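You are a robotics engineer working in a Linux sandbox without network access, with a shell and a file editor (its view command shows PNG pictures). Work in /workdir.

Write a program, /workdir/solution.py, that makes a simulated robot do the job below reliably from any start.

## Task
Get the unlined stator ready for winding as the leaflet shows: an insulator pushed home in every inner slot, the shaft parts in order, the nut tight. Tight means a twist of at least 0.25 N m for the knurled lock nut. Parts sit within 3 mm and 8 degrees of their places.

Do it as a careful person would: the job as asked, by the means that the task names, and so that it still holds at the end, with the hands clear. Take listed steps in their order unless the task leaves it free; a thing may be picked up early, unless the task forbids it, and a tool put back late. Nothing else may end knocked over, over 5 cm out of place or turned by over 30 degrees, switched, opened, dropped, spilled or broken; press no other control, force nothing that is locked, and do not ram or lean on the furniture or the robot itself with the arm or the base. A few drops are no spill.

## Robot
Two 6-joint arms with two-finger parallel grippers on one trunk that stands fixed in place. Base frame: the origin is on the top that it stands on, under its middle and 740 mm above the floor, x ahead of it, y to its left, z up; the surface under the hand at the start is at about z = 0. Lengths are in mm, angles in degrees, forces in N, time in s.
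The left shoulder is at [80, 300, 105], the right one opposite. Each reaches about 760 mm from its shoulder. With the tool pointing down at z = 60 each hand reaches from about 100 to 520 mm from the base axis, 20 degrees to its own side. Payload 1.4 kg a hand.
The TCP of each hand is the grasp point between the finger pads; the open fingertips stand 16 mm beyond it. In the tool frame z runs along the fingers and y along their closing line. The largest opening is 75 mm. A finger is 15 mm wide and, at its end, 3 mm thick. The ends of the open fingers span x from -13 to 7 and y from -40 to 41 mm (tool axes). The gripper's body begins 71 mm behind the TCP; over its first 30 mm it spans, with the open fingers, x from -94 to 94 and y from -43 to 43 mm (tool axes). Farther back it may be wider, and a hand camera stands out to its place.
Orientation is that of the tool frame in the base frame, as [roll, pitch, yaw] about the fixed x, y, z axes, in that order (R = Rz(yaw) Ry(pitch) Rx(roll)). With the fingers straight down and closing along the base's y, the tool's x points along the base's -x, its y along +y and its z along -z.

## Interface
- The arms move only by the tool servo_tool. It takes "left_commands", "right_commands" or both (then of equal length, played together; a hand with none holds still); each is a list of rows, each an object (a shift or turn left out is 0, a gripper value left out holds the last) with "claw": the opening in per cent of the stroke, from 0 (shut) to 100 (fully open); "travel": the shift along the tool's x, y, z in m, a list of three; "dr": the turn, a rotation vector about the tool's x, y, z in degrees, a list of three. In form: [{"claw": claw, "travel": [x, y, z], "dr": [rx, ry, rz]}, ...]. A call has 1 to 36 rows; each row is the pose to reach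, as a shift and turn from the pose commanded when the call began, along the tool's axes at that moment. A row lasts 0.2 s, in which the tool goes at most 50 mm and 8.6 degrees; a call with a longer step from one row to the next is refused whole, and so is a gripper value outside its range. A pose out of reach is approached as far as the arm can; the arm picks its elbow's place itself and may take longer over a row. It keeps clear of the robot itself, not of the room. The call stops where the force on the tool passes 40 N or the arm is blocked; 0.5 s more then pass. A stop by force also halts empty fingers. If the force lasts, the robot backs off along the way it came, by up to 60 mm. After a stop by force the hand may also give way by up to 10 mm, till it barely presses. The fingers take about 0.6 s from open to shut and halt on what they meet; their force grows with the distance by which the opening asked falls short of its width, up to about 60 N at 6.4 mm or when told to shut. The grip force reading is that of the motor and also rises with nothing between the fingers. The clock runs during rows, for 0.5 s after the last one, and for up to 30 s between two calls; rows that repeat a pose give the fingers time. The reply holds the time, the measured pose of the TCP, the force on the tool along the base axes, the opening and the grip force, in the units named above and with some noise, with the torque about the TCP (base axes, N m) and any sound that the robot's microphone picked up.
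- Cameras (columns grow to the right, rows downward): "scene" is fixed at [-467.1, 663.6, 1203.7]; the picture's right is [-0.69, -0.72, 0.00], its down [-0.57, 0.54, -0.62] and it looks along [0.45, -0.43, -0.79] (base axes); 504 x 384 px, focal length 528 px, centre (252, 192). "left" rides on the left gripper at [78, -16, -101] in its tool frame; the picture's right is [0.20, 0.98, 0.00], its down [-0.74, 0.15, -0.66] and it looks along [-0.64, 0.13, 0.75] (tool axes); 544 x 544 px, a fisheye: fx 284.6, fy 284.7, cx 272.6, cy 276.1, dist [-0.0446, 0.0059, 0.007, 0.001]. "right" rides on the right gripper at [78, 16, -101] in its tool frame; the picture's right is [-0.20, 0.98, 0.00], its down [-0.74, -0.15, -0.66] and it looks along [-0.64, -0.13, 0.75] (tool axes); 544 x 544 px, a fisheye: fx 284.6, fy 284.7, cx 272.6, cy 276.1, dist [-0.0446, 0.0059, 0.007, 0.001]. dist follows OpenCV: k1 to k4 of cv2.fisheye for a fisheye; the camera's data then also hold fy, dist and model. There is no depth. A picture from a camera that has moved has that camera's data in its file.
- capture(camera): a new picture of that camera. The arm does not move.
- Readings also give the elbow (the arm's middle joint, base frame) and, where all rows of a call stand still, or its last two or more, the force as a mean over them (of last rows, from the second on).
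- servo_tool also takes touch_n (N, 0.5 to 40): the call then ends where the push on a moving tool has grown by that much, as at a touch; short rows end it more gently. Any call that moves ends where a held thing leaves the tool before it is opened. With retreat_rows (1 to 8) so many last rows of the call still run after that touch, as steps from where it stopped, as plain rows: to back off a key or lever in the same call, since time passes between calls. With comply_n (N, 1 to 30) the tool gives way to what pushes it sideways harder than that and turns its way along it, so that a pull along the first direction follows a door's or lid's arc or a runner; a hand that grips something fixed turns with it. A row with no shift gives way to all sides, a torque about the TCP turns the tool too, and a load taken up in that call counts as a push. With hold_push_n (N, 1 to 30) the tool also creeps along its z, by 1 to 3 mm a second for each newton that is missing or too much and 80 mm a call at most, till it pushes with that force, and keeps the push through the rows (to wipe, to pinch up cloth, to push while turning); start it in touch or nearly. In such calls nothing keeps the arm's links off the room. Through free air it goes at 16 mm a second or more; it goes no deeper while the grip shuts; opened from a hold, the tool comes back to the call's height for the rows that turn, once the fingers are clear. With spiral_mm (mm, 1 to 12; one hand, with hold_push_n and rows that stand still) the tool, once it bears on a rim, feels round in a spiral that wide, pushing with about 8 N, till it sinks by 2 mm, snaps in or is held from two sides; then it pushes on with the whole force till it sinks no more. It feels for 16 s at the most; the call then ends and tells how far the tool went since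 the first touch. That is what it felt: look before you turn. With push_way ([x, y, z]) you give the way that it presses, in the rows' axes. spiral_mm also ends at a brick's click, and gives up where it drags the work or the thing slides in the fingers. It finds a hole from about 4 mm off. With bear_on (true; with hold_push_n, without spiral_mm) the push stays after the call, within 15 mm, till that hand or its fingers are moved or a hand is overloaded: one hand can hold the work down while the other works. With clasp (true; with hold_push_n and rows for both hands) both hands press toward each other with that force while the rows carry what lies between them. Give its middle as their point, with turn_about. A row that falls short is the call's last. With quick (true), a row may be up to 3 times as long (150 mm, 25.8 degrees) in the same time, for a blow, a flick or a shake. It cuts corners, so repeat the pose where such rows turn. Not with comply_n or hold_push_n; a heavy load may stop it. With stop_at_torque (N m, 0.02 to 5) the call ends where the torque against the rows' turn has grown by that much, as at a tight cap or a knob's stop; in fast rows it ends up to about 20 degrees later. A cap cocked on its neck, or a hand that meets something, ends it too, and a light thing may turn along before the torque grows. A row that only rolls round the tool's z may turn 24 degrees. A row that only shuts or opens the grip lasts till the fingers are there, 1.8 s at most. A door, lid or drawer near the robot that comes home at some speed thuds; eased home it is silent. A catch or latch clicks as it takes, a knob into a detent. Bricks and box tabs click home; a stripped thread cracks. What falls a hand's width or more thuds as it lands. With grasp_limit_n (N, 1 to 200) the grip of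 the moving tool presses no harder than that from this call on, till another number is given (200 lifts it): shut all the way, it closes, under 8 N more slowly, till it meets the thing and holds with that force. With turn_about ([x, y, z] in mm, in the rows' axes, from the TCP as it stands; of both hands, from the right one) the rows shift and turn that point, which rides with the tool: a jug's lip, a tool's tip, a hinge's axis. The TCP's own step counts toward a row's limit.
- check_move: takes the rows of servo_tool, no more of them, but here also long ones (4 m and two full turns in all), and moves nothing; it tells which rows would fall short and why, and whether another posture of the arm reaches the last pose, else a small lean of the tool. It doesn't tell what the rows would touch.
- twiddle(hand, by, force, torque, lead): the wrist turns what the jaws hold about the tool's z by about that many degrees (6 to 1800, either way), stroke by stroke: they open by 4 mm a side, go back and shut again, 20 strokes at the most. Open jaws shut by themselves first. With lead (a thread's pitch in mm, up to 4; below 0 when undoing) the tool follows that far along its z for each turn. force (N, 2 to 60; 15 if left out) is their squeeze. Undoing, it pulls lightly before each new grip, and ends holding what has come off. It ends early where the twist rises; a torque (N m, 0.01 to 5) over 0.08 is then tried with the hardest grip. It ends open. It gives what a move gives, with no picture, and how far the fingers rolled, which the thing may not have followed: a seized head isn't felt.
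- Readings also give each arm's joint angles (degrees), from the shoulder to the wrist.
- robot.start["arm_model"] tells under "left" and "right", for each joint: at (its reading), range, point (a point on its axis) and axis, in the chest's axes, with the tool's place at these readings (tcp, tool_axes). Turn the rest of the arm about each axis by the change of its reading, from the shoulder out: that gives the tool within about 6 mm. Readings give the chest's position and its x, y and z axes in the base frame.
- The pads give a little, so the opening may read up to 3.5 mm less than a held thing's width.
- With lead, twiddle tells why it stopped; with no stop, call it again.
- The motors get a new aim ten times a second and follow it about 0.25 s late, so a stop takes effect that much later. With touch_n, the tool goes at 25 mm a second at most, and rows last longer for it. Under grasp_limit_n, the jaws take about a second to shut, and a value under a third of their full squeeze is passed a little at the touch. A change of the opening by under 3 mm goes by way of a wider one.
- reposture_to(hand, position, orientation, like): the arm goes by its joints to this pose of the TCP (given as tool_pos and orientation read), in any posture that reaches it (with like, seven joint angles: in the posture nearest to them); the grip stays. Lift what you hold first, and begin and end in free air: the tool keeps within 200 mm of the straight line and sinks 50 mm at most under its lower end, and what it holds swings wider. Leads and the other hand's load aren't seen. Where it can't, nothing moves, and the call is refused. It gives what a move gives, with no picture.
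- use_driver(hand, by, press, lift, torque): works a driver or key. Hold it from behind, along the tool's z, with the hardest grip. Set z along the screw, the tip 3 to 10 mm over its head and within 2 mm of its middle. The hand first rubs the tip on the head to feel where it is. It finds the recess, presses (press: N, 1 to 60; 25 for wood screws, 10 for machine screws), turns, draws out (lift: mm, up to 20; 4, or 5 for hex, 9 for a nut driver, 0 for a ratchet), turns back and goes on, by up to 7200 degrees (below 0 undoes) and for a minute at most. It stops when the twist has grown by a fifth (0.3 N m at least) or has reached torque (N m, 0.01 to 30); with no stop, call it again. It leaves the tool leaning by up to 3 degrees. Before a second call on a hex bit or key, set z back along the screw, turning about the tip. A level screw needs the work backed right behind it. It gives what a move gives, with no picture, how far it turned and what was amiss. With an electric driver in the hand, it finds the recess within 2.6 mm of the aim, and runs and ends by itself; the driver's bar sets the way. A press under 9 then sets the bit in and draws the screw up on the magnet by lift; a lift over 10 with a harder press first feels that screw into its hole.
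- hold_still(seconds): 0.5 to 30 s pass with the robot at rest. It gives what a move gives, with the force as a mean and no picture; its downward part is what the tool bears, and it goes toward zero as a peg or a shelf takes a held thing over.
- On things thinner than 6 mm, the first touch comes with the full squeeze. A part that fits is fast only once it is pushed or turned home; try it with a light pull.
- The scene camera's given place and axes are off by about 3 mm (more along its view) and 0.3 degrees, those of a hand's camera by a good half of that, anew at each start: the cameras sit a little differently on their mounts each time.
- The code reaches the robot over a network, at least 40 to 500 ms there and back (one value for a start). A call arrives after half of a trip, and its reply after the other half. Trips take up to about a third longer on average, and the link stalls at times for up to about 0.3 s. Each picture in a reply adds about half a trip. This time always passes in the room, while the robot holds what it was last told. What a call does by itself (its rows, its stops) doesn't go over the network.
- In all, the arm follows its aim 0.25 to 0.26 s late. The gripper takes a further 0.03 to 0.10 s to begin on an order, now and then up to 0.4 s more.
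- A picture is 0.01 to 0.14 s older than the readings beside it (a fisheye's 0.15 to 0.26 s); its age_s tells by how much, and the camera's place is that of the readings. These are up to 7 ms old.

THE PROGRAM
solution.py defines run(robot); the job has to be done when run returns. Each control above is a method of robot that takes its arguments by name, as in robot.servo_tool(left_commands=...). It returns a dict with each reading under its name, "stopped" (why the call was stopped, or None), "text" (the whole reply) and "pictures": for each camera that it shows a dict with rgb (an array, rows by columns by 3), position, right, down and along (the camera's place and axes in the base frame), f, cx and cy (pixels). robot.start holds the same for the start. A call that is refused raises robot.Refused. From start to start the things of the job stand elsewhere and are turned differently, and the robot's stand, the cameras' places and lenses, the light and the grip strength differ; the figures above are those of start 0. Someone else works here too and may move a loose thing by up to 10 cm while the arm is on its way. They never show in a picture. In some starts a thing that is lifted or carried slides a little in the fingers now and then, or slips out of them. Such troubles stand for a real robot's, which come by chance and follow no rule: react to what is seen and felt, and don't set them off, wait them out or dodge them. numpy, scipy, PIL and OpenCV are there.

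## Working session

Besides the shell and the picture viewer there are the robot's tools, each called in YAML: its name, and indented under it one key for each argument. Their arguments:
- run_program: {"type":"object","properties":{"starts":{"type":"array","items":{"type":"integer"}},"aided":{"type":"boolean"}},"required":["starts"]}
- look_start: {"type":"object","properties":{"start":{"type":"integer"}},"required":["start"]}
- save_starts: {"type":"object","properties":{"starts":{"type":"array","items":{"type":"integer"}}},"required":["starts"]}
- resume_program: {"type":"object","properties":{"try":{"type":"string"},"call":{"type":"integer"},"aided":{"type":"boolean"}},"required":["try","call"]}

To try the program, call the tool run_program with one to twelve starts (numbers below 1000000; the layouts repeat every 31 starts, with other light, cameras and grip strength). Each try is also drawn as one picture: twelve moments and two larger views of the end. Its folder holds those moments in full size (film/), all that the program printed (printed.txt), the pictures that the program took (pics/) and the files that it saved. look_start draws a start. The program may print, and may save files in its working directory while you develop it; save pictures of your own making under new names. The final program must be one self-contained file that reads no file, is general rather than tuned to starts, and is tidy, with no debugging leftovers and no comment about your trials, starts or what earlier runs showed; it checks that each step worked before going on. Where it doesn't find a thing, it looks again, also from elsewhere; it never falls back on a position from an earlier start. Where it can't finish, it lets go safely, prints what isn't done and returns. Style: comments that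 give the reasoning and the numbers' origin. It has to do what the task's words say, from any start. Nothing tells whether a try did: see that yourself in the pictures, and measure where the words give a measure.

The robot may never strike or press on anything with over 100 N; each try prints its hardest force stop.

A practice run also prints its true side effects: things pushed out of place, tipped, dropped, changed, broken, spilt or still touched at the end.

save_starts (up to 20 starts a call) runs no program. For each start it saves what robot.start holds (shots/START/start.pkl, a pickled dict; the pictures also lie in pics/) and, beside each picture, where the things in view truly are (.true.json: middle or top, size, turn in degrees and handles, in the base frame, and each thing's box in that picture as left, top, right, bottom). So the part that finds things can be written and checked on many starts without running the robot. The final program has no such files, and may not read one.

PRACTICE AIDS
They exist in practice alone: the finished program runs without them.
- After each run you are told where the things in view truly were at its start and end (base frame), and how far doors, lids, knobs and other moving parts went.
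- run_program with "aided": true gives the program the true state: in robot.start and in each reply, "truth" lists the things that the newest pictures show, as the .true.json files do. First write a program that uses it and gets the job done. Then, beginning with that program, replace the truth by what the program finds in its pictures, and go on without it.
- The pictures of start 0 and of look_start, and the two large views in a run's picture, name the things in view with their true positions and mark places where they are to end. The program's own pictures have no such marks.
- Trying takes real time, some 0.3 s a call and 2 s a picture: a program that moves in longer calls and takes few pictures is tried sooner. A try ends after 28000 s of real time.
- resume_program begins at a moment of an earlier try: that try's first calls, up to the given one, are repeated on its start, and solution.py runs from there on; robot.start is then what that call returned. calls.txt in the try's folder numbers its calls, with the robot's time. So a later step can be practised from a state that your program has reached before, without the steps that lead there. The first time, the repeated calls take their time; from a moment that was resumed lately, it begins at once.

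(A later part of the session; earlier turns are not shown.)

```bash
cd /workdir && cat src/i_job.py | tail -n +341
```

```text
            if slot.p[2] - part.p[2] > 3.5:
                part = self.bear([mouth.moved(-down * UP) for down in (6, 8, INSERT_DEPTH, INSERT_DEPTH)], [-UP] * 4)
                log('down', pose_miss(slot.inv() * part, Pose([0, 0, 0])))  #DBG
            if slot.p[2] - part.p[2] > INSERT_DEPTH - 1.5:
                break
        return slot.p[2] - part.p[2]

    def line_slot(self):
        arm, step, k = self.arm, self.held, self.held.target
        view = self.hover(self.scene.slot(k).moved(HOVER * UP) * step.tool)
        slot = self.sight_stator(view) * self.scene.slot(k)
        self.check_load(view)
        depth = self.lead_down(slot, self.feel_in(slot))
        if depth < INSERT_DEPTH - 2.5:
            # Stuck on the face, it shows by how much it sits higher in the jaws; the hand gives by 1 mm.
            if 1 < depth < 4.5:
                step.tool = step.tool.moved(-min(depth - 1, 2.5) * UP)
            raise Mishap(f"the insulator didn't go into slot {k}")
        self.let_go(step.grasp.width + 6)
        self.scene.lined.add(k)
        self.scene.proud.add(k)
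        arm.shift(18 * UP)
        self.push_home(k, slot)

    def push_home(self, k, slot=None):
        """Press on the cuff with the fingertips. slot is its place as the working arm has just seen it."""
        self.pushes[k] += 1
        arm, home = self.planner.push_hold(k, self.arm)
        if arm is None:
            raise NoWay(f"slot {k} is out of reach")
        fresh = slot is not None and arm is self.arm
        self.change_to(arm)
        arm.claw = PUSH_OPENING
        if not fresh:
            slot = self.sight_stator(self.hover(self.scene.slot(k).moved(HOVER * UP) * home)) * self.scene.slot(k)
        home = slot * home
        if arm.tool.apart(home)[1] > 25:
            self.go(raised(arm, home, 25), 0)
        arm.follow(arm.line(arm.tool, home.moved(18 * UP), 8), 2)
        arm.press([home.moved(h * UP) for h in (14, 10, 6, 3, 0, 0, 0, 0)], [-f * UP for f in (0, 0, 0, 0, 1, 3, 6, 8)],
                  FINGERTIP.mean(0))
        sunk = home.p[2] - arm.tool.p[2]
        log('pushed', pose_miss(slot.inv() * arm.tool, slot.inv() * home)[:3], math.degrees(math.acos(min(1, -home.R[2, 2]))), 'left', -sunk)  #DBG
        arm.follow(arm.line(home, home.moved(20 * UP), 7))
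        # The hand gives by about 1.5 mm under these 8 N; with no cuff under it, it would go on by over 5 mm.
        if -0.7 < sunk < 4.5:
            self.scene.proud.discard(k)
        else:
            self.inspect()

    def thread(self):
        """Put a shaft part over the shaft's top and lead it down to its seat."""
        arm, step, shape = self.arm, self.held, self.held.thing.shape
        costs = self.planner.on_shaft(arm, step.tool, shape, np.arange(SLOTS) * SLOT_STEP)
        if not costs:
            raise Mishap(f"the {shape.name} can't be threaded on with this grasp")
        turn = min(costs, key=costs.get)
        if shape is NUT:
            # It starts as far anticlockwise as it can, for a long first stroke.
            turns = self.planner.stroke(arm, step.tool, SHAFT_TOP + 3) or [turn]
            turn = max(costs, key=lambda turn: wrap(turn - np.mean(turns)) - 20 * costs[turn])
        top = turned(self.scene.stator, turn).moved(SHAFT_TOP * UP)
        self.go(arm.solve(top.moved(20 * UP) * step.tool))
        view = arm.look()
        top = self.sight_stator(view) * top
        self.check_load(view)
        if shape is NUT:
            return self.start_nut(top, (turn - turns[-1] + 20) % 360 - 20)
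        depth = top.p[2] - self.feel_in(top).p[2]
        travel = SHAFT_TOP - self.scene.seat(shape).p[2]
        while depth < travel - 1.0:
            aim = min(travel, depth + 12)
            part = self.bear([top.moved(-down * UP) for down in np.linspace(depth, aim, 5)[1:]], [-UP] * 4, 2)
            log('lower', aim, pose_miss(top.inv() * part, Pose([0, 0, 0])))  #DBG
            if top.p[2] - part.p[2] < aim - 1.5:
                stir = [1.5 * polar(1.0, angle) - 2 * UP for angle in range(0, 720, 60)] + [-2 * UP]
                part = self.bear([part.moved(-UP)] * len(stir), stir)
                log('stir', pose_miss(top.inv() * part, Pose([0, 0, 0])))  #DBG
            if top.p[2] - part.p[2] < depth + 1:
                break
            depth = top.p[2] - part.p[2]
        # The part may have slid in the jaws by some millimetres.
        if depth < travel - 4:
            arm.shift((depth + 10) * UP)
            raise Mishap(f"the {shape.name} didn't go down the shaft")
        for _ in range(3 * (shape is PLATE)):
            view = arm.look()
            lock_on_stator(view, self.scene.stator)
            turn, clarity = notch_turn(view, self.scene.seat(PLATE))
            log('notches at seat', turn, clarity)  #DBG
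            if abs(turn) < 2.5 or clarity < 0.3:
                break
            part = self.bear([turned(part, -turn)] * 2, [-UP] * 2)
        self.let_go(step.grasp.width + 4)
        self.scene.stack.append(shape)
        arm.shift((travel + 10) * UP, 10)

    def start_nut(self, top, sweep):
        """Set the nut on the shaft's top, turn it clockwise by sweep under a light push, and try it with a pull."""
        arm = self.arm
        arm.settle(top.moved(2 * UP) * self.held.tool, 8 * UP, 1.1)
        self.bear([top] * 4, [-push * UP for push in range(4)], 2)
        parts = [turned(top, -turn) for turn in np.linspace(0, sweep, math.ceil(abs(sweep) / 6) + 1)]
        low = self.bear(parts, [-3 * UP] * len(parts), 2).p[2]
        lifted = self.bear(parts[-1:] * 3, [0 * UP, 2 * UP, 4 * UP], 2).p[2] - low
        log('nut started', sweep, low - top.p[2], 'lifted', lifted)  #DBG
        # Under these 4 N the hand gives by up to 2 mm, and it rises by 9 mm with a loose nut.
        if lifted > 4.0:
            raise Mishap("the nut's thread didn't take")
        self.bear(parts[-1:] * 2, [-UP] * 2)
        self.let_go(48)
        self.scene.stack.append(NUT)
        arm.shift(20 * UP)

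    def wind(self, tools, down):
        """Turn the nut through these tool poses under a push. Gives the twist against that, friction included."""
        try:
            self.arm.press(tools, [-down * UP] * len(tools), PINCH, 2)
        except Mishap:
            # Jaws that slip round a seated nut are reported as having lost it.
            if "left the tool" not in str(self.arm.reply["stopped"]):
                raise
            return math.inf
        return self.arm.torque[2]

    def tighten(self):
        """Run the nut down in strokes, with so light a grip that the jaws slip when it seats; then pull it tight."""
        arm, tool, turns = self.planner.nut_hold(self.arm)
        if len(turns) < 5:
            raise Mishap("there is no room to turn the nut")
        self.change_to(arm)
        arm.claw, middle = 48.0, len(turns) // 2
        self.go(raised(arm, turned(self.scene.stator, turns[middle]).moved(NUT_GRIP_LEVEL * UP) * tool, 34))
        base = self.sight_stator(arm.look()) * self.scene.stator.moved(NUT_GRIP_LEVEL * UP)
        tools = [turned(base, turn) * tool for turn in turns]
        arm.settle(tools[middle], 20 * UP, 2.0)
        at, idle, seated = middle, [], False
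        for _ in range(math.ceil(NUT_TURNS * 360 / (turns[0] - turns[-1]))):
            arm.follow([arm.solve(tool) for tool in tools[at::-1]], 2)
            if arm.adrift:
                arm.settle(tools[0], 4 * UP, 2.0)
            at = 0
            arm.grip(0, grasp_limit_n=60 if seated else 15)
            if not self.holds_well(2 * NUT.radius):
                arm.grip(48)
                self.scene.stack.remove(NUT)
                raise Mishap("the nut isn't on the shaft")
            # Seated, the thread stiffens by 0.025 N m a degree, so it is turned on by one step of 6 degrees
            # at a time. A push of 15 N keeps the stator from turning along.
            was_seated, rising = seated, 0
            while at < len(tools) - 1 and seated == was_seated and not self.tight:
                last = min(len(tools) - 1, at + (1 if seated else 9))
                twist, at = self.wind(tools[at + 1:last + 1], 15 if seated else 3), last
                friction = np.median(idle) if len(idle) > 2 else 0.08
                log('wind', at, seated, twist, friction, arm.tool.p - tools[at].p, arm.opening)  #DBG
                if not seated:
                    idle.append(twist)
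                    seated = twist > friction + 0.1
                elif twist < math.inf:
                    rising += twist > friction + 0.3
                    self.tight = twist > friction + TIGHT or rising > 2
            if was_seated:
                arm.press([tools[at]], [0 * UP], PINCH)
                # A whole stroke without a rise shows that it was only the arm's friction.
                seated = twist > friction + 0.1
            arm.grip(48)
            if self.tight:
                break
        arm.shift(30 * UP)
        match, rise = rise_over(self.inspect(), NUT, self.scene.seat(NUT), np.arange(-3, 12, 0.25))
        log('nut height', match, rise)  #DBG
        if not self.tight or match > LIKELY and rise > 2:
            self.tight = False
            raise Mishap("the nut isn't down on the collar")

    # ---- the whole

    def undone(self):
        """What is still to be done, in its order."""
        empty = SLOTS - len(self.scene.lined) if self.scene else SLOTS
        return [f"line {empty} of the slots"] * (empty > 0) + ["push the insulators home"] * bool(empty or self.scene.proud) \
            + [f"put on the {shape.name}" for shape in SHAFT_PARTS[len(self.scene.stack) if self.scene else 0:]] \
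            + ["tighten the nut"] * (not self.tight)

    def to_push(self):
        """The slots whose insulators stand proud, unless three pushes haven't changed that."""
        return [k for k in self.scene.proud if self.pushes[k] < 3]

    def fetch(self, shape):
        if not any(thing.shape is shape for thing in self.scene.things):
            self.inspect()
            if self.scene.missing(shape) > 0:
                self.look_everywhere()
            if self.scene.missing(shape) > 0 and not any(thing.shape is shape for thing in self.scene.things):
                self.scene.mirages = []
                raise Mishap(f"no {shape.name} is to be seen")
            return
        step = self.planner.next_step(shape, self.arm)
        if step is None:
            self.look_everywhere()
            raise Mishap(f"no {shape.name} is within reach")
        log_step(self, step)  #DBG
        step.thing.failures += 1
        self.planner.failed[step.thing, step.hold] += 1
        self.pick(step)

    def deliver(self):
        step = self.held
        if step.tries >= 3 or step.target in self.scene.lined:
            self.shelve()
        step.tries += 1
        if isinstance(step.target, Pose):
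            self.put_down()
        elif step.target is None:
            self.thread()
        else:
            self.line_slot()

    def advance(self):
        """Do the next thing that has to be done."""
        scene = self.scene
        if self.held is None: checkpoint(self)  #DBG
        if self.held is not None:
            self.deliver()
        elif self.disturbed:
            self.inspect()
        elif self.to_push():
            self.push_home(min(self.to_push()))
        elif len(scene.lined) < SLOTS or any(thing.astray for thing in scene.things):
            self.fetch(INSULATOR)
            self.slots_checked = False
        elif not self.slots_checked:
            self.inspect()
            self.slots_checked = not self.to_push()
        elif len(scene.stack) < len(SHAFT_PARTS):
            self.fetch(SHAFT_PARTS[len(scene.stack)])
        else:
            self.tighten()

    def back_off(self):
        """Rise from where the hand has got to: clear of the shaft if it holds a ring that may be on it."""
        arm = self.arm
        on_shaft = norm((arm.tool.out(PINCH) - self.scene.stator.p)[:2]) < 20
        height = max(SHAFT_TOP + 45 - arm.tool.p[2], 0) if on_shaft else 24.0 * (arm.tool.p[2] < 130)
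        steps = [raised(arm, arm.tool, h) for h in np.arange(6, height + 1, 6)]
        if steps and steps[0] is not None:
            arm.follow([angles for angles in steps if angles is not None])

    def recover(self):
        """After a mishap, back off and find out what has become of the part."""
        arm, step = self.arm, self.held
        if step is None:
            if arm.claw == 0:
                arm.grip(min(75.0, arm.opening + 12))
            self.back_off()
            return
        arm.grip(0)
        place = arm.tool.p
        if arm.opening < 3:
            self.let_go(4)
            self.back_off()
            if norm((place - self.scene.stator.p)[:2]) < CORE_RADIUS + 30:
                self.inspect()
            if self.scene.missing(step.thing.shape) > 0:
                self.seek(step.thing, place)
            return
        self.back_off()
        if not self.holds_well() or step.slid or isinstance(step.target, Pose):
            self.shelve()

    def work(self):
        """Go on until all is done, or until nothing has come of many steps in a row."""
        self.survey()
        self.carry_on()

    def carry_on(self):
        best = 0
        while not self.tight and self.idle <= PATIENCE:
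            try:
                self.advance()
            except Mishap as mishap:
                print(mishap)
                log('MISHAP', mishap)  #DBG
                # A move that was given up before it began has cost little, and rules out only one of many holds.
                self.idle -= 0.6 * isinstance(mishap, NoWay)
                with contextlib.suppress(Mishap):
                    self.recover()
            done = len(self.scene.lined) + len(self.scene.stack)
            best, self.idle = max(best, done), (self.idle + 1) * (done <= best)

    def finish(self):
        """Put down what is still held, and take the hands clear."""
        if self.held is not None:
            with contextlib.suppress(Mishap):
                self.shelve()
                self.put_down()
        if self.held is not None:
            self.let_go(75.0)
        if self.scene is not None:
            with contextlib.suppress(Mishap):
                self.back_off()
                self.go(PARK, 0)


def run(robot):
    job = Job(robot)
    try:
        job.work()
    except Mishap as mishap:
        print(mishap)
    job.finish()
    print("Not done: " + "; ".join(job.undone()) if job.undone() else "The stator is ready for winding.")
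```

```bash
cd /workdir && cat src/h_plan.py
```

```text
# ---------------------------------------------------------------- planning

FINGERTIP = block((-5.5, 6), (0,), (16,))
# What the robot keeps a hand away from on its own arm, as fitted to check_move's answers: the foot
# and the shoulder's drum, which turn with the first joint, and the upper arm.
HOUSING = np.concatenate([polar(49.0, np.arange(-90, 91, 12.0)) - z * UP for z in (45, 57, 69)]
                         + [polar(r, np.arange(-90, 121, 15.0))[:, [0, 2, 1]] + [20, y, 0]
                            for r, y in ((43, -21), (43, -7), (43, 7), (43, 21), (28, -21), (28, 21))])
UPPER_ARM = np.r_[block((25,), (-30, -15, 0, 15, 30), range(8, 270, 12)), block((10, -5), (-30, 30), range(8, 270, 12))]
PARKED_ARM = np.r_[column(62, -100, 45, 10), column(90, 45, 300, 12)]
LEVERS = np.radians([290.0, 290, 290, 166, 166, 100])     # mm that the hand goes for a degree of each joint
TILT, SLIDE = 11.0, 6.0                         # how a part is tilted and set off as it feels for its hole
INSERT_DEPTH = 9.0                              # deeper, the fingertips would be among the other cuffs
HOVER = 35.0                                    # from here the camera sees a held part over the shaft's top
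PUSH_OPENING = 4.0                              # both tips are then too wide for a cuff, and too close for its wall
NUT_GRIP_LEVEL = 155.5                          # fingertips here hold the nut over all of its way down


def turned(pose, yaw):
    return pose * Pose([0, 0, 0], rot_z(yaw))


def clearance(arm, angles, opening, cloud, load=None):
    """The least gap in mm between the hand, with its load, and these points, its own arm or the bench.

    The fingertips themselves may come down to the bench.
    """
    tool, body = arm.place(angles), hand(arm.side, round(opening))
    q = angles - arm.model.errors[OFFSET]
    as_read, joints, _ = chain(arm.side, q)
    gap = min([(abs(q - barred) * LEVERS).max() - 15 for barred in arm.barred], default=99.0)

    def near(points):
        return points[(abs(points - [5, 0, -75]) < [135, 95, 155]).all(1)]

    if norm((tool.p - shoulder(arm.side))[:2]) < 280:
        # The robot goes by its readings, and its margin leaves about 6 mm for their errors.
        own = Pose(shoulder(arm.side), rot_z(-arm.side * q[0])).out(np.r_[HOUSING, UPPER_ARM @ rot_y(q[1]).T + [20, 0, 0]])
        gap = min(gap, body.gap(near(as_read.into(own))) - 2, body.gap(near(tool.into(own))) + 6)
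    if norm((tool.p - shoulder(-arm.side))[:2]) < 350:
        cloud = np.r_[cloud, PARKED_ARM + shoulder(-arm.side)]
    # The forearm, about 64 mm wide, has to pass the mast and the other arm.
    reach = max((joints[3:5] - joints[0])[:, :2], key=norm)
    for post, radius in ((-joints[0, :2], 24), ((shoulder(-arm.side) - joints[0])[:2], 90)):
        gap = min(gap, norm(post - np.clip(post @ reach / (reach @ reach), 0, 1) * reach) - radius - 32)
    points = near(tool.into(cloud))
    bench = tool.out(body.corners[body.corners[:, 2] < 10])[:, 2].min()
    return min(gap, body.gap(points), bench, 99.0 if load is None else load.gap(points))


def raised(arm, tool, height=0.0):
    """Joint angles that put the tool this much higher, pitched outward as far as the reach asks."""
    out = heading(tool.p - shoulder(arm.side))
    for pitch in range(0, 60, 3):
        for pulled_in in (0, 1.5 * pitch):
            R = rot_z(out) @ rot_y(-pitch) @ rot_z(-out) @ tool.R
            angles = arm.solve(Pose(tool.p + height * UP - polar(pulled_in, out), R))
            if arm.room(angles) > 1:
                return angles
    return None


def overlook(arm, above, opening, cloud):
    """Joint angles near this pose from which the camera looks down on the part, as steeply as there is room."""
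    lean = math.degrees(math.asin(-above.R[2, 0]))
    for back in np.arange(lean - 10, 0, -8):
        angles = raised(arm, above * Pose(PINCH, rot_y(back)) * Pose(-PINCH))
        if angles is not None and clearance(arm, angles, opening, cloud) > 12:
            return angles
    return raised(arm, above)


def route(arm, start, goal, cloud, load=None):
    """Corners of a way between these joint angles that keeps well clear of all, or None.

    The hand goes up, across, and down; the lowest such way with room is taken.
    """
    opening, lowest = max(arm.opening, arm.claw), FINGERTIP if load is None else load.corners

    def gap(angles):
        return min(clearance(arm, angles, opening, cloud, load), arm.place(angles).out(lowest)[:, 2].min())

    def shortfall(corners, need):
        return max([need - gap(q) for a, b in zip(corners, corners[1:]) for q in arm.between(a, b, 14, 5)] + [0])

    def climb(angles, level, need):
        """The way up to that level and what it lacks in room. If straight up is tight, it steps aside or slants."""
        tool, ways = arm.place(angles), []
        count = math.ceil((level - tool.p[2]) / 50)
        asides = polar(1.0, heading(tool.p - shoulder(arm.side)) + np.array([0, 60, 300, 120, 240, 180, 30, 330, 90, 270, 150, 210]))
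        for first, slant in [(0 * UP, 0 * UP)] + [(0 * UP, 30 * way) for way in asides[:6]] + [(60 * way, 0 * UP) for way in asides]:
            steps = [raised(arm, tool.moved(first * part)) for part in (0.5, 1) if first.any() and count > 0] \
                + [raised(arm, tool.moved(first + (i + 0.5) * slant), (level - tool.p[2]) * (i + 1) / count) for i in range(count)]
            steps = [angles] + [step for step in steps if step is not None]
            ways.append((shortfall(steps, need), steps))
            if ways[-1][0] <= 0:
                break
        return min(ways, key=lambda way: way[0])

    best = 9.0, None
    ends = [min(12.0, gap(angles) - 1) for angles in (start, goal)]
    for level in (0, 110, 150, 205, 245) if ends[1] > -4 else ():
        (lack_up, up), (lack_down, down) = climb(start, level, ends[0]), climb(goal, level, ends[1])
        tight, down = max(lack_up, lack_down), down[::-1]
        middle = (up[-1] + down[0]) / 2
        for across in ([], [np.r_[middle[0], PARK[1:4], middle[4:]]]):
            # The arm trails its command and cuts corners by up to 15 mm.
            short = max(2 * tight, shortfall([up[-1]] + across + [down[0]], 20.0 if level else max(12.0, min(ends))) / 2)
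            if short < best[0]:
                best = short, up[1:] + across + down
            if short <= 0:
                return best[1]
    return best[1]


class Grasp:
    """A way to hold a part: the tool's pose in the part's frame, with what the jaws then span."""

    def __init__(self, shape, rest, yaw, lean, point, cost, fits=False, tip_height=None):
        """For the part resting with these axes, pinch this point of it with the hand turned by yaw and
        leaning to its camera's side. Only a grasp that fits leaves the part free to go to its place."""
        R, point = rot_z(yaw) @ rot_y(-lean) @ DOWN, rest @ point
        if tip_height is not None:
            point[2] = (shape.corners @ rest[2]).min() + tip_height - ((FINGERTIP - PINCH) @ R[2]).min()
        across = shape.corners @ rest.T @ R[:, 1]
        point += R[:, 1] * ((across.max() + across.min()) / 2 - point @ R[:, 1])
        self.tool = Pose([0, 0, 0], rest.T) * Pose(point - R @ PINCH, R)
        self.width, self.cost, self.fits = np.ptp(across), cost, fits
        self.opening = min(75.0, self.width + 14)


class Makeshift(Grasp):
    """A grasp on an insulator in just this pose, in which it may well turn. It only serves to get it out of there."""

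    def __init__(self, pose, yaw, lean, along, higher, room):
        super().__init__(INSULATOR, pose.R, yaw, lean, INSULATOR.middle + along * UP + higher * pose.R[2], 0.0)
        # The jaws span least where they meet it squarely.
        self.cost = 0.2 * self.width + 0.015 * abs(lean) + 0.05 * abs(along) + 0.4 * higher + 0.25 * (7 - room)
        self.opening = self.width + 2 * room


@functools.cache
def grasps(shape):
    level, found = np.eye(3), []
    if shape is INSULATOR:
        # Best by the wide end of the cuff, with the camera toward the shaft. On the near side of the stator
        # the wrist can't turn so far. There the broad backs of the fingers clear the shaft at a lean of 34
        # degrees, and their thick roots, with the cuff held by its two ends, at a lean of -24 degrees.
        for yaw, twist, lean in itertools.product((0, 180), (0, 13, -13), (5, 8, 11, 0, 18, 34, -12, -24, -33)):
            found.append(Grasp(shape, level, yaw + twist, lean, [0, 0, 27.5], 0.02 * (abs(lean - 8) + abs(twist)), True))
        # Between two round ends, a cuff that isn't square to the jaws may be squeezed out.
        for yaw, twist, lean in itertools.product((90, 270), (0, 18, -18), (0, 18, 34, -12, -24, -33)):
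            found.append(Grasp(shape, level, yaw + twist, lean, [-4.4, 0, 27], 0.6 + 0.02 * abs(lean) + abs(twist) / 6, lean < 0))
    else:
        # The guard is held high, so that the fingertips stay above the cuffs until it is centred.
        tip_height = 5.5 if shape is GUARD else max(2.0, shape.height - 13)
        for lean in (12, 16, 20, 28, 8, 4, 0, 36, -6, -12, -18, -24, -33):
            found.append(Grasp(shape, level, 0, lean, [0, 0, 0], 0.02 * abs(lean - 12), True, tip_height))
    for rest in shape.rests[1:4]:
        cuff = heading(rest[:, 2]) + 180
        # Leaning by 42.5 degrees the camera just clears the bench, and so do the fingers' backs
        # once the part has been turned upright.
        for turn, end in ((0, max(shape.height - 6, shape.middle[2])), (180, 6.0))[:1 + (shape is INSULATOR)]:
            found.append(Grasp(shape, rest, cuff + turn, 42.5, [shape.middle[0], 0, end], 0.5, tip_height=1.2))
        for turn, lean in itertools.product((0, 180, 90, 270), (0, 25, -20, 38)):
            found.append(Grasp(shape, rest, cuff + turn, lean, shape.middle, 0.5 + 0.02 * abs(lean) + turn % 180 / 180, tip_height=1.5))
    return found


@functools.lru_cache(4)
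def makeshifts(pose):
    ways = itertools.product(range(0, 360, 15), (0, 18, 35, -18, -33), (0, 4.5, -4.5, 9, -9), (0, 2.5, 5), (7, 3.5))
    return sorted((Makeshift(pose, *way) for way in ways), key=lambda grasp: grasp.cost)


def twins(shape, pose):
    """The poses in which a part is the same to the jaws as in this one."""
    if shape is INSULATOR:
        return [pose]
    ends = [Pose([0, 0, 0])] + [Pose(shape.height * UP, rot_x(180))] * int(pose.R[2, 2] < 0.9)
    return [pose * end * Pose([0, 0, 0], rot_z(yaw)) for end in ends for yaw in range(0, 360, 12)]


def tilted(shape, mouth, tilt, slide, depth):
    """A part at the mouth of its slot or at the shaft's top, with its toe down and this deep, and drawn
    back by slide from what the toe is to meet. The toe is an insulator's narrow end, or a bore's edge."""
    toe, back = (-14.8, 1) if shape is INSULATOR else (-SHAFT_RADIUS, -0.5)
    R = rot_y(-tilt)
    return mouth * Pose([toe + back * slide, 0, -depth] - R @ [toe, 0, 0], R)


# The tool's pose on a resting part, and the shifts to a near and a far point of the way there and back.
Approach = collections.namedtuple("Approach", "cost tool near far")


class Step:
    """Take a thing with this arm and grasp to a slot (its number), the shaft (None) or a pose on the bench."""

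    def __init__(self, thing, arm, grasp, target):
        self.thing, self.arm, self.grasp, self.target = thing, arm, grasp, target
        self.tool, self.tries = grasp.tool, 0          # the tool in the part's frame, as last seen

    @property
    def hold(self):
        return self.arm, self.grasp

    @property
    def slid(self):
        """Whether the part sits in the jaws too differently from what was planned to be fitted."""
        middles, axes = zip(*((tool.into(self.thing.shape.middle), tool.R[2]) for tool in (self.tool, self.grasp.tool)))
        return norm(np.subtract(*middles)) > 6.5 or np.dot(*axes) < math.cos(math.radians(10))

    @property
    def load(self):
        """A box round the held part, in the tool frame."""
        corners = self.thing.shape.corners
        return Solids([self.tool.into(block(*zip(corners.min(0), corners.max(0))))])


class Planner:
    """Chooses arm, grasp and slot. A hold is a pair of arm and grasp; costs are small where all has room."""

    def __init__(self, scene, arms):
        self.scene, self.arms = scene, arms
        self.tables, self.failed = {}, collections.Counter()
        self.tried = []                    # the tool's poses in earlier makeshift grasps
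        self.daring = 0.0                  # mm taken off the gap asked for round a part in a tight spot

    def ease(self, arm, tools, opening, cloud, room=4.0, gap=2.5, above=None):
        """The cost of going through these tool poses, or None if the arm can't.

        above is one more, which the tool need not keep to where the reach asks it to pitch.
        """
        postures = []
        for tool in tools:
            postures.append(arm.solve(tool))
            if arm.room(postures[-1]) < room:
                return None
        gaps, room = [], min(map(arm.room, postures))
        for angles in itertools.chain(postures, (raised(arm, tool) for tool in [above] if tool)):
            gaps.append(-99.0 if angles is None else clearance(arm, angles, opening, cloud))
            if gaps[-1] < gap:
                return None
        # Costs rise ever more steeply as the gap or a joint's room runs out. With the elbow under
        # 55 degrees the arm is nearly straight, and comes to rest less exactly.
        return np.interp(min(gaps), (-3, 3, 10), (5, 1.4, 0)) + np.interp(room, (0, 2.5, 7, 15), (3, 1.3, 0.25, 0)) \
            + 0.04 * max(0.0, 55 - postures[0][2])

    def ways_out(self, arm, tool, floor):
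        """The ways to lift a part, each as the shifts to two points on it: straight up, along the fingers,
        or aslant from under the stator's rim or the arm's shoulder.

        At the first point the tallest part is still under that rim. Off a rack's peg it has to go straight.
        """
        aways = [(tool.p - centre)[:2] for centre in (self.scene.stator.p, shoulder(arm.side))]
        ways = [UP, tool.R[:, 2] / tool.R[2, 2]] + [UP + polar(0.7, heading(away)) for away in aways if norm(away) < 200]
        return [(24 * UP if floor == RACK_TOP else 22 * way, 45 * way) for way in ways]

    def on_bench(self, hold, shape, pose, floor, cloud, room=3.0, gap=2.5):
        """The cheapest Approach for a hold to take up or put down a resting part, or None."""
        (arm, grasp), options, top = hold, [], pose.out(shape.corners)[:, 2].max()
        for twin in twins(shape, pose):
            tool = twin * grasp.tool
            tips = tool.out(FINGERTIP)[:, 2].min()
            # The jaws have to close level, on a hand that leans by 45 degrees at most.
            if abs(tool.R[2, 1]) < 0.09 and tool.R[2, 2] < -0.7 and tips > floor - 1 \
                    and (least := self.ease(arm, [tool], grasp.opening, cloud, room, gap)) is not None:
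                for near, far in self.ways_out(arm, tool, floor):
                    # On a slanting way the open jaws, 7 mm off the part, must not sweep it along.
                    sweep = abs(near @ tool.R[:, 1]) * (top - tips) / near[2]
                    near[:2] /= max(1.0, sweep / 6)
                    cost = self.ease(arm, [tool, tool.moved(near)], grasp.opening, cloud, room, gap, tool.moved(far))
                    if cost is not None:
                        options.append(Approach(cost + grasp.cost + 0.01 * norm(far[:2]), tool, near, far))
                        if cost < least + 0.3:
                            break
        return min(options, key=lambda option: option.cost, default=None)

    def in_slot(self, arm, tool_in_part, k):
        slot = self.scene.slot(k)
        parts = [tilted(INSULATOR, slot, *way) for way in ((TILT, 0, 3), (0, 0, INSERT_DEPTH + 2), (0, 0, 2), (TILT, SLIDE, -12))]
        return self.ease(arm, [part * tool_in_part for part in parts], 22, self.scene.fixtures(), 1.0, 1.5,
                         slot.moved(HOVER * UP) * tool_in_part)

    def push_hold(self, k, last_arm):
        """The arm, and the tool's pose in the slot's frame, with the fingertips on the wide end of a seated cuff.

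        The hand stays nearly upright, as a tip that leans would wedge in the bore.
        """
        slot, cloud, options = self.scene.slot(k), self.scene.fixtures(), []
        for yaw, lean in itertools.product(range(0, 360, 15), (0, 6, 12, -6, -12, 18)):
            R = rot_z(yaw) @ rot_y(-lean) @ DOWN
            tips = FINGERTIP @ R.T
            home = Pose([-1 - tips[:, 0].mean(), -tips[:, 1].mean(), INSULATOR.height - BODY_LENGTH - tips[:, 2].min()], R)
            options += [(lean ** 2 / 180 + 0.01 * (slot * home).apart(arm.tool)[1] + 3 * (arm is not last_arm), arm, home)
                        for arm in self.arms]
        best = math.inf, None, None
        for cost, arm, home in sorted(options, key=lambda option: option[0]):
            if cost < best[0]:
                low, high, above = ((slot * home).moved(h * UP) for h in (-2, 20, HOVER))
                ease = self.ease(arm, [low, high], PUSH_OPENING, cloud, 1.0, 2.0, above)
                if ease is not None and cost + ease < best[0]:
                    best = cost + ease, arm, home
        return best[1:]

    def on_shaft(self, arm, tool_in_part, shape, turns):
        """The cost of threading a part on the shaft, for each of these turns that works."""
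        seat, cloud, costs = self.scene.seat(shape), self.scene.fixtures(), {}
        for turn in turns:
            part = seat * Pose([0, 0, 0], rot_z(turn))
            tools = [part.moved((z - seat.p[2]) * UP) * tool_in_part for z in (SHAFT_TOP + 20, SHAFT_TOP - 8, seat.p[2])]
            cost = self.ease(arm, tools, 2 * shape.radius + 4, cloud, 2.0, 2.0)
            if cost is not None:
                costs[turn] = cost
        return costs

    def stroke(self, arm, tool_in_part, level):
        """The longest run of turns about the shaft, clockwise and 6 degrees apart, that a hand on the nut
        can go through with the nut's foot at that level. A nearly straight elbow (14 degrees) is too slack."""
        cloud, runs = self.scene.fixtures(), [[]]
        behind = heading(shoulder(arm.side) - self.scene.stator.p) - heading(self.scene.stator.R[:, 0])
        for turn in behind - np.arange(0, 360, 6.0):
            tool = turned(self.scene.stator, turn).moved(level * UP) * tool_in_part
            if self.ease(arm, [tool], 48, cloud, 4.0) is not None and arm.solve(tool)[2] > 42:
                runs[-1].append(turn)
            else:
                runs.append([])
        return max(runs, key=len)

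    def nut_hold(self, last_arm):
        """The arm, the grasp and the turns that give the longest strokes on the nut."""
        options = []
        for arm, lean in itertools.product(self.arms, (8, 14, 20, 28, 36)):
            tool = Grasp(NUT, np.eye(3), 0, lean, [0, 0, 0], 0, tip_height=0.0).tool
            turns = self.stroke(arm, tool, NUT_GRIP_LEVEL)
            options.append((len(turns) - 0.15 * lean + 2 * (arm is last_arm), arm, tool, turns))
        return max(options, key=lambda option: option[0])[1:]

    def goals(self, shape):
        """For each hold that can bring such a part to a free place, the cost for each place.

        A hold that suits a place much worse than the best one does is left out, as a regrasp is safer.
        """
        key = shape, self.scene.stator
        if key not in self.tables:
            table = {}
            for arm, grasp in itertools.product(self.arms, grasps(shape)):
                if grasp.fits and shape is INSULATOR:
                    table |= {((arm, grasp), k): self.in_slot(arm, grasp.tool, k) for k in range(SLOTS)}
                elif grasp.fits and (costs := self.on_shaft(arm, grasp.tool, shape, np.arange(SLOTS) * SLOT_STEP)):
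                    # The nut needs room for its strokes, too.
                    table[(arm, grasp), None] = min(costs.values()) + (8 if shape is NUT else 1) / len(costs)
            self.tables[key] = {way: cost for way, cost in table.items() if cost is not None}
        goals = collections.defaultdict(dict)
        for place in {None, *range(SLOTS)} - self.scene.lined:
            costs = {hold: cost + self.failed[hold, k] for (hold, k), cost in self.tables[key].items() if k == place}
            least = min((cost + hold[1].cost for hold, cost in costs.items()), default=0.0)
            for hold, cost in costs.items():
                if cost + hold[1].cost < least + 2.5 + 2 * self.daring:
                    goals[hold][place] = cost
        return goals

    def pickups(self, thing, holds):
        cloud = self.scene.obstacles(thing)
        ways = {hold: self.on_bench(hold, thing.shape, thing.pose, thing.floor, cloud, 3.0, 2.5 - self.daring) for hold in holds}
        return {hold: way.cost + 1.5 * self.failed[thing, hold] for hold, way in ways.items()
                if way is not None and self.failed[thing, hold] < 3}

    def direct(self, things, last_arm):
        """The best step that brings one of these things straight to its place, or None.

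        Things and places are matched as a whole, so that few are left for which a regrasp is needed.
        """
        goals = self.goals(things[0].shape)
        places = list({k for costs in goals.values() for k in costs})
        none = 20.0
        costs, holds = np.full((len(things), len(places)), none), {}
        for i, thing in enumerate(things):
            for hold, cost in self.pickups(thing, goals).items():
                for j, k in enumerate(places):
                    if cost + goals[hold].get(k, none) < costs[i, j]:
                        costs[i, j], holds[i, j] = cost + goals[hold][k], hold
        pairs = [pair for pair in zip(*linear_sum_assignment(costs)) if pair in holds]
        if not pairs:
            return None
        i, j = min(pairs, key=lambda pair: costs[pair] + 1.5 * (holds[pair][0] is not last_arm) + 2 * things[pair[0]].failures)
        return Step(things[i], *holds[i, j], places[j])

    def stages(self, thing):
        """Poses on free spots of the bench in which the thing can wait for another grasp."""
        shape, upness = thing.shape, thing.pose.R[2, 2]
        rests = [np.eye(3)] + ([] if upness > 0.9 else [thing.pose.R] if upness > -0.9 else shape.rests[1:3])
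        return [shape.resting(rot_z(yaw) @ R, spot, 0.0) for spot in self.scene.free_spots(thing) for R in rests
                for yaw in range(0, 360 if shape is INSULATOR or R[2, 2] < 0.9 else 1, 30)]

    def relay(self, thing, holding=None):
        """The first step of the shortest chain of regrasps that ends with the thing in its place, or None.

        The rest of the chain is kept with the thing, so that the next plan can only be shorter.
        """
        goals, stages, cloud = self.goals(thing.shape), self.stages(thing) + thing.chain, self.scene.obstacles(thing)
        holds = list(itertools.product(self.arms, grasps(thing.shape)))

        @functools.cache
        def cost_at(hold, stage):
            way = self.on_bench(hold, thing.shape, stage, 0.0, cloud, 6.0, 3.5)
            return math.inf if way is None else way.cost

        def cheapest(options):
            return min(options, key=lambda option: option[0], default=(math.inf, None))

        def possible(options):
            return {key: option for key, option in options.items() if option[0] < math.inf}

        firsts = {holding: 0.0} if holding else self.pickups(thing, holds)
        in_hand = {hold: (cost, []) for hold, cost in firsts.items()}
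        for _ in range(3):
            put_down = possible({stage: cheapest((cost + cost_at(hold, stage), chain + [(hold, stage)])
                                                 for hold, (cost, chain) in in_hand.items()) for stage in stages})
            cost, chain = cheapest((cost + cost_at(hold, stage) + min(goals[hold].values()), chain)
                                   for stage, (cost, chain) in put_down.items() for hold in goals)
            if cost < math.inf:
                thing.chain = [stage for _, stage in chain[1:]]
                return Step(thing, *chain[0][0], chain[0][1])
            in_hand = possible({hold: cheapest((cost + cost_at(hold, stage), chain) for stage, (cost, chain) in put_down.items())
                                for hold in holds})
        return None

    def makeshift_holds(self, thing):
        """The best holds on an insulator just as it lies, in that order. Those like an earlier one count as worse."""
        cloud, costs = self.scene.obstacles(thing), {}
        for grasp, arm in itertools.product(makeshifts(thing.pose), self.arms):
            if grasp.cost > min(costs.values(), default=math.inf) + 1:
                break
            tool = thing.pose * grasp.tool
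            way = self.on_bench((arm, grasp), INSULATOR, thing.pose, thing.floor, cloud, 3.0, 2.5 - self.daring)
            # Nothing else may be caught as the jaws close.
            if way and self.ease(arm, [tool], grasp.width - 2, cloud, 0.0, 1 - self.daring) is not None:
                alike = [norm(tool.out(PINCH) - old.out(PINCH)) < 4 and abs(tool.R[:, 1] @ old.R[:, 1]) > 0.93 for old in self.tried]
                costs[arm, grasp] = way.cost + 3 * sum(alike)
        return sorted(costs, key=costs.get)

    def rescue(self, thing, holding=None):
        """A step that gets an insulator out of an odd pose or a tight spot and onto a free one, or None.

        It is let go 4 mm over the bench, as nearly upright or lying as the hand can turn it.
        """
        cloud, spots = self.scene.obstacles(thing), self.scene.free_spots(thing)
        for arm, grasp in [holding] if holding else self.makeshift_holds(thing):
            costs = {}
            for spot, yaw, lean in itertools.product(spots, range(0, 360, 45), (0, 20, 42, -20, -33)):
                stage = INSULATOR.resting(rot_z(yaw) @ rot_y(-lean) @ DOWN @ grasp.tool.R.T, spot, 4.0)
                tilt = math.degrees(math.acos(np.clip(stage.R[2, 2], -1, 1)))
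                if tilt < 125 and (way := self.on_bench((arm, grasp), INSULATOR, stage, 0.0, cloud, 6.0, 3.5)):
                    costs[stage] = way.cost + 0.06 * min(tilt, abs(tilt - 90) + 15) + 0.002 * norm(spot - thing.middle)
            if costs:
                self.tried.append(thing.pose * grasp.tool)
                return Step(thing, arm, grasp, min(costs, key=costs.get))
        return None

    def next_step(self, shape, last_arm):
        """The next step for a part of this kind; the gaps asked for are cut only if there is no other."""
        things = sorted((t for t in self.scene.things if t.shape is shape), key=lambda t: (t.failures, not t.upright))
        fallen = [thing for thing in things if thing.astray]
        usual = [] if fallen else [(self.direct, things, last_arm)] + [(self.relay, thing) for thing in things]
        odd = [(self.rescue, thing) for thing in fallen or things if shape is INSULATOR]
        for self.daring, plans in ((0.0, usual), (2.5, usual), (0.0, odd), (2.5, odd), (5.0, usual + odd)):
            for plan, *args in plans:
                if (step := plan(*args)) is not None:
                    return step
        return None
```

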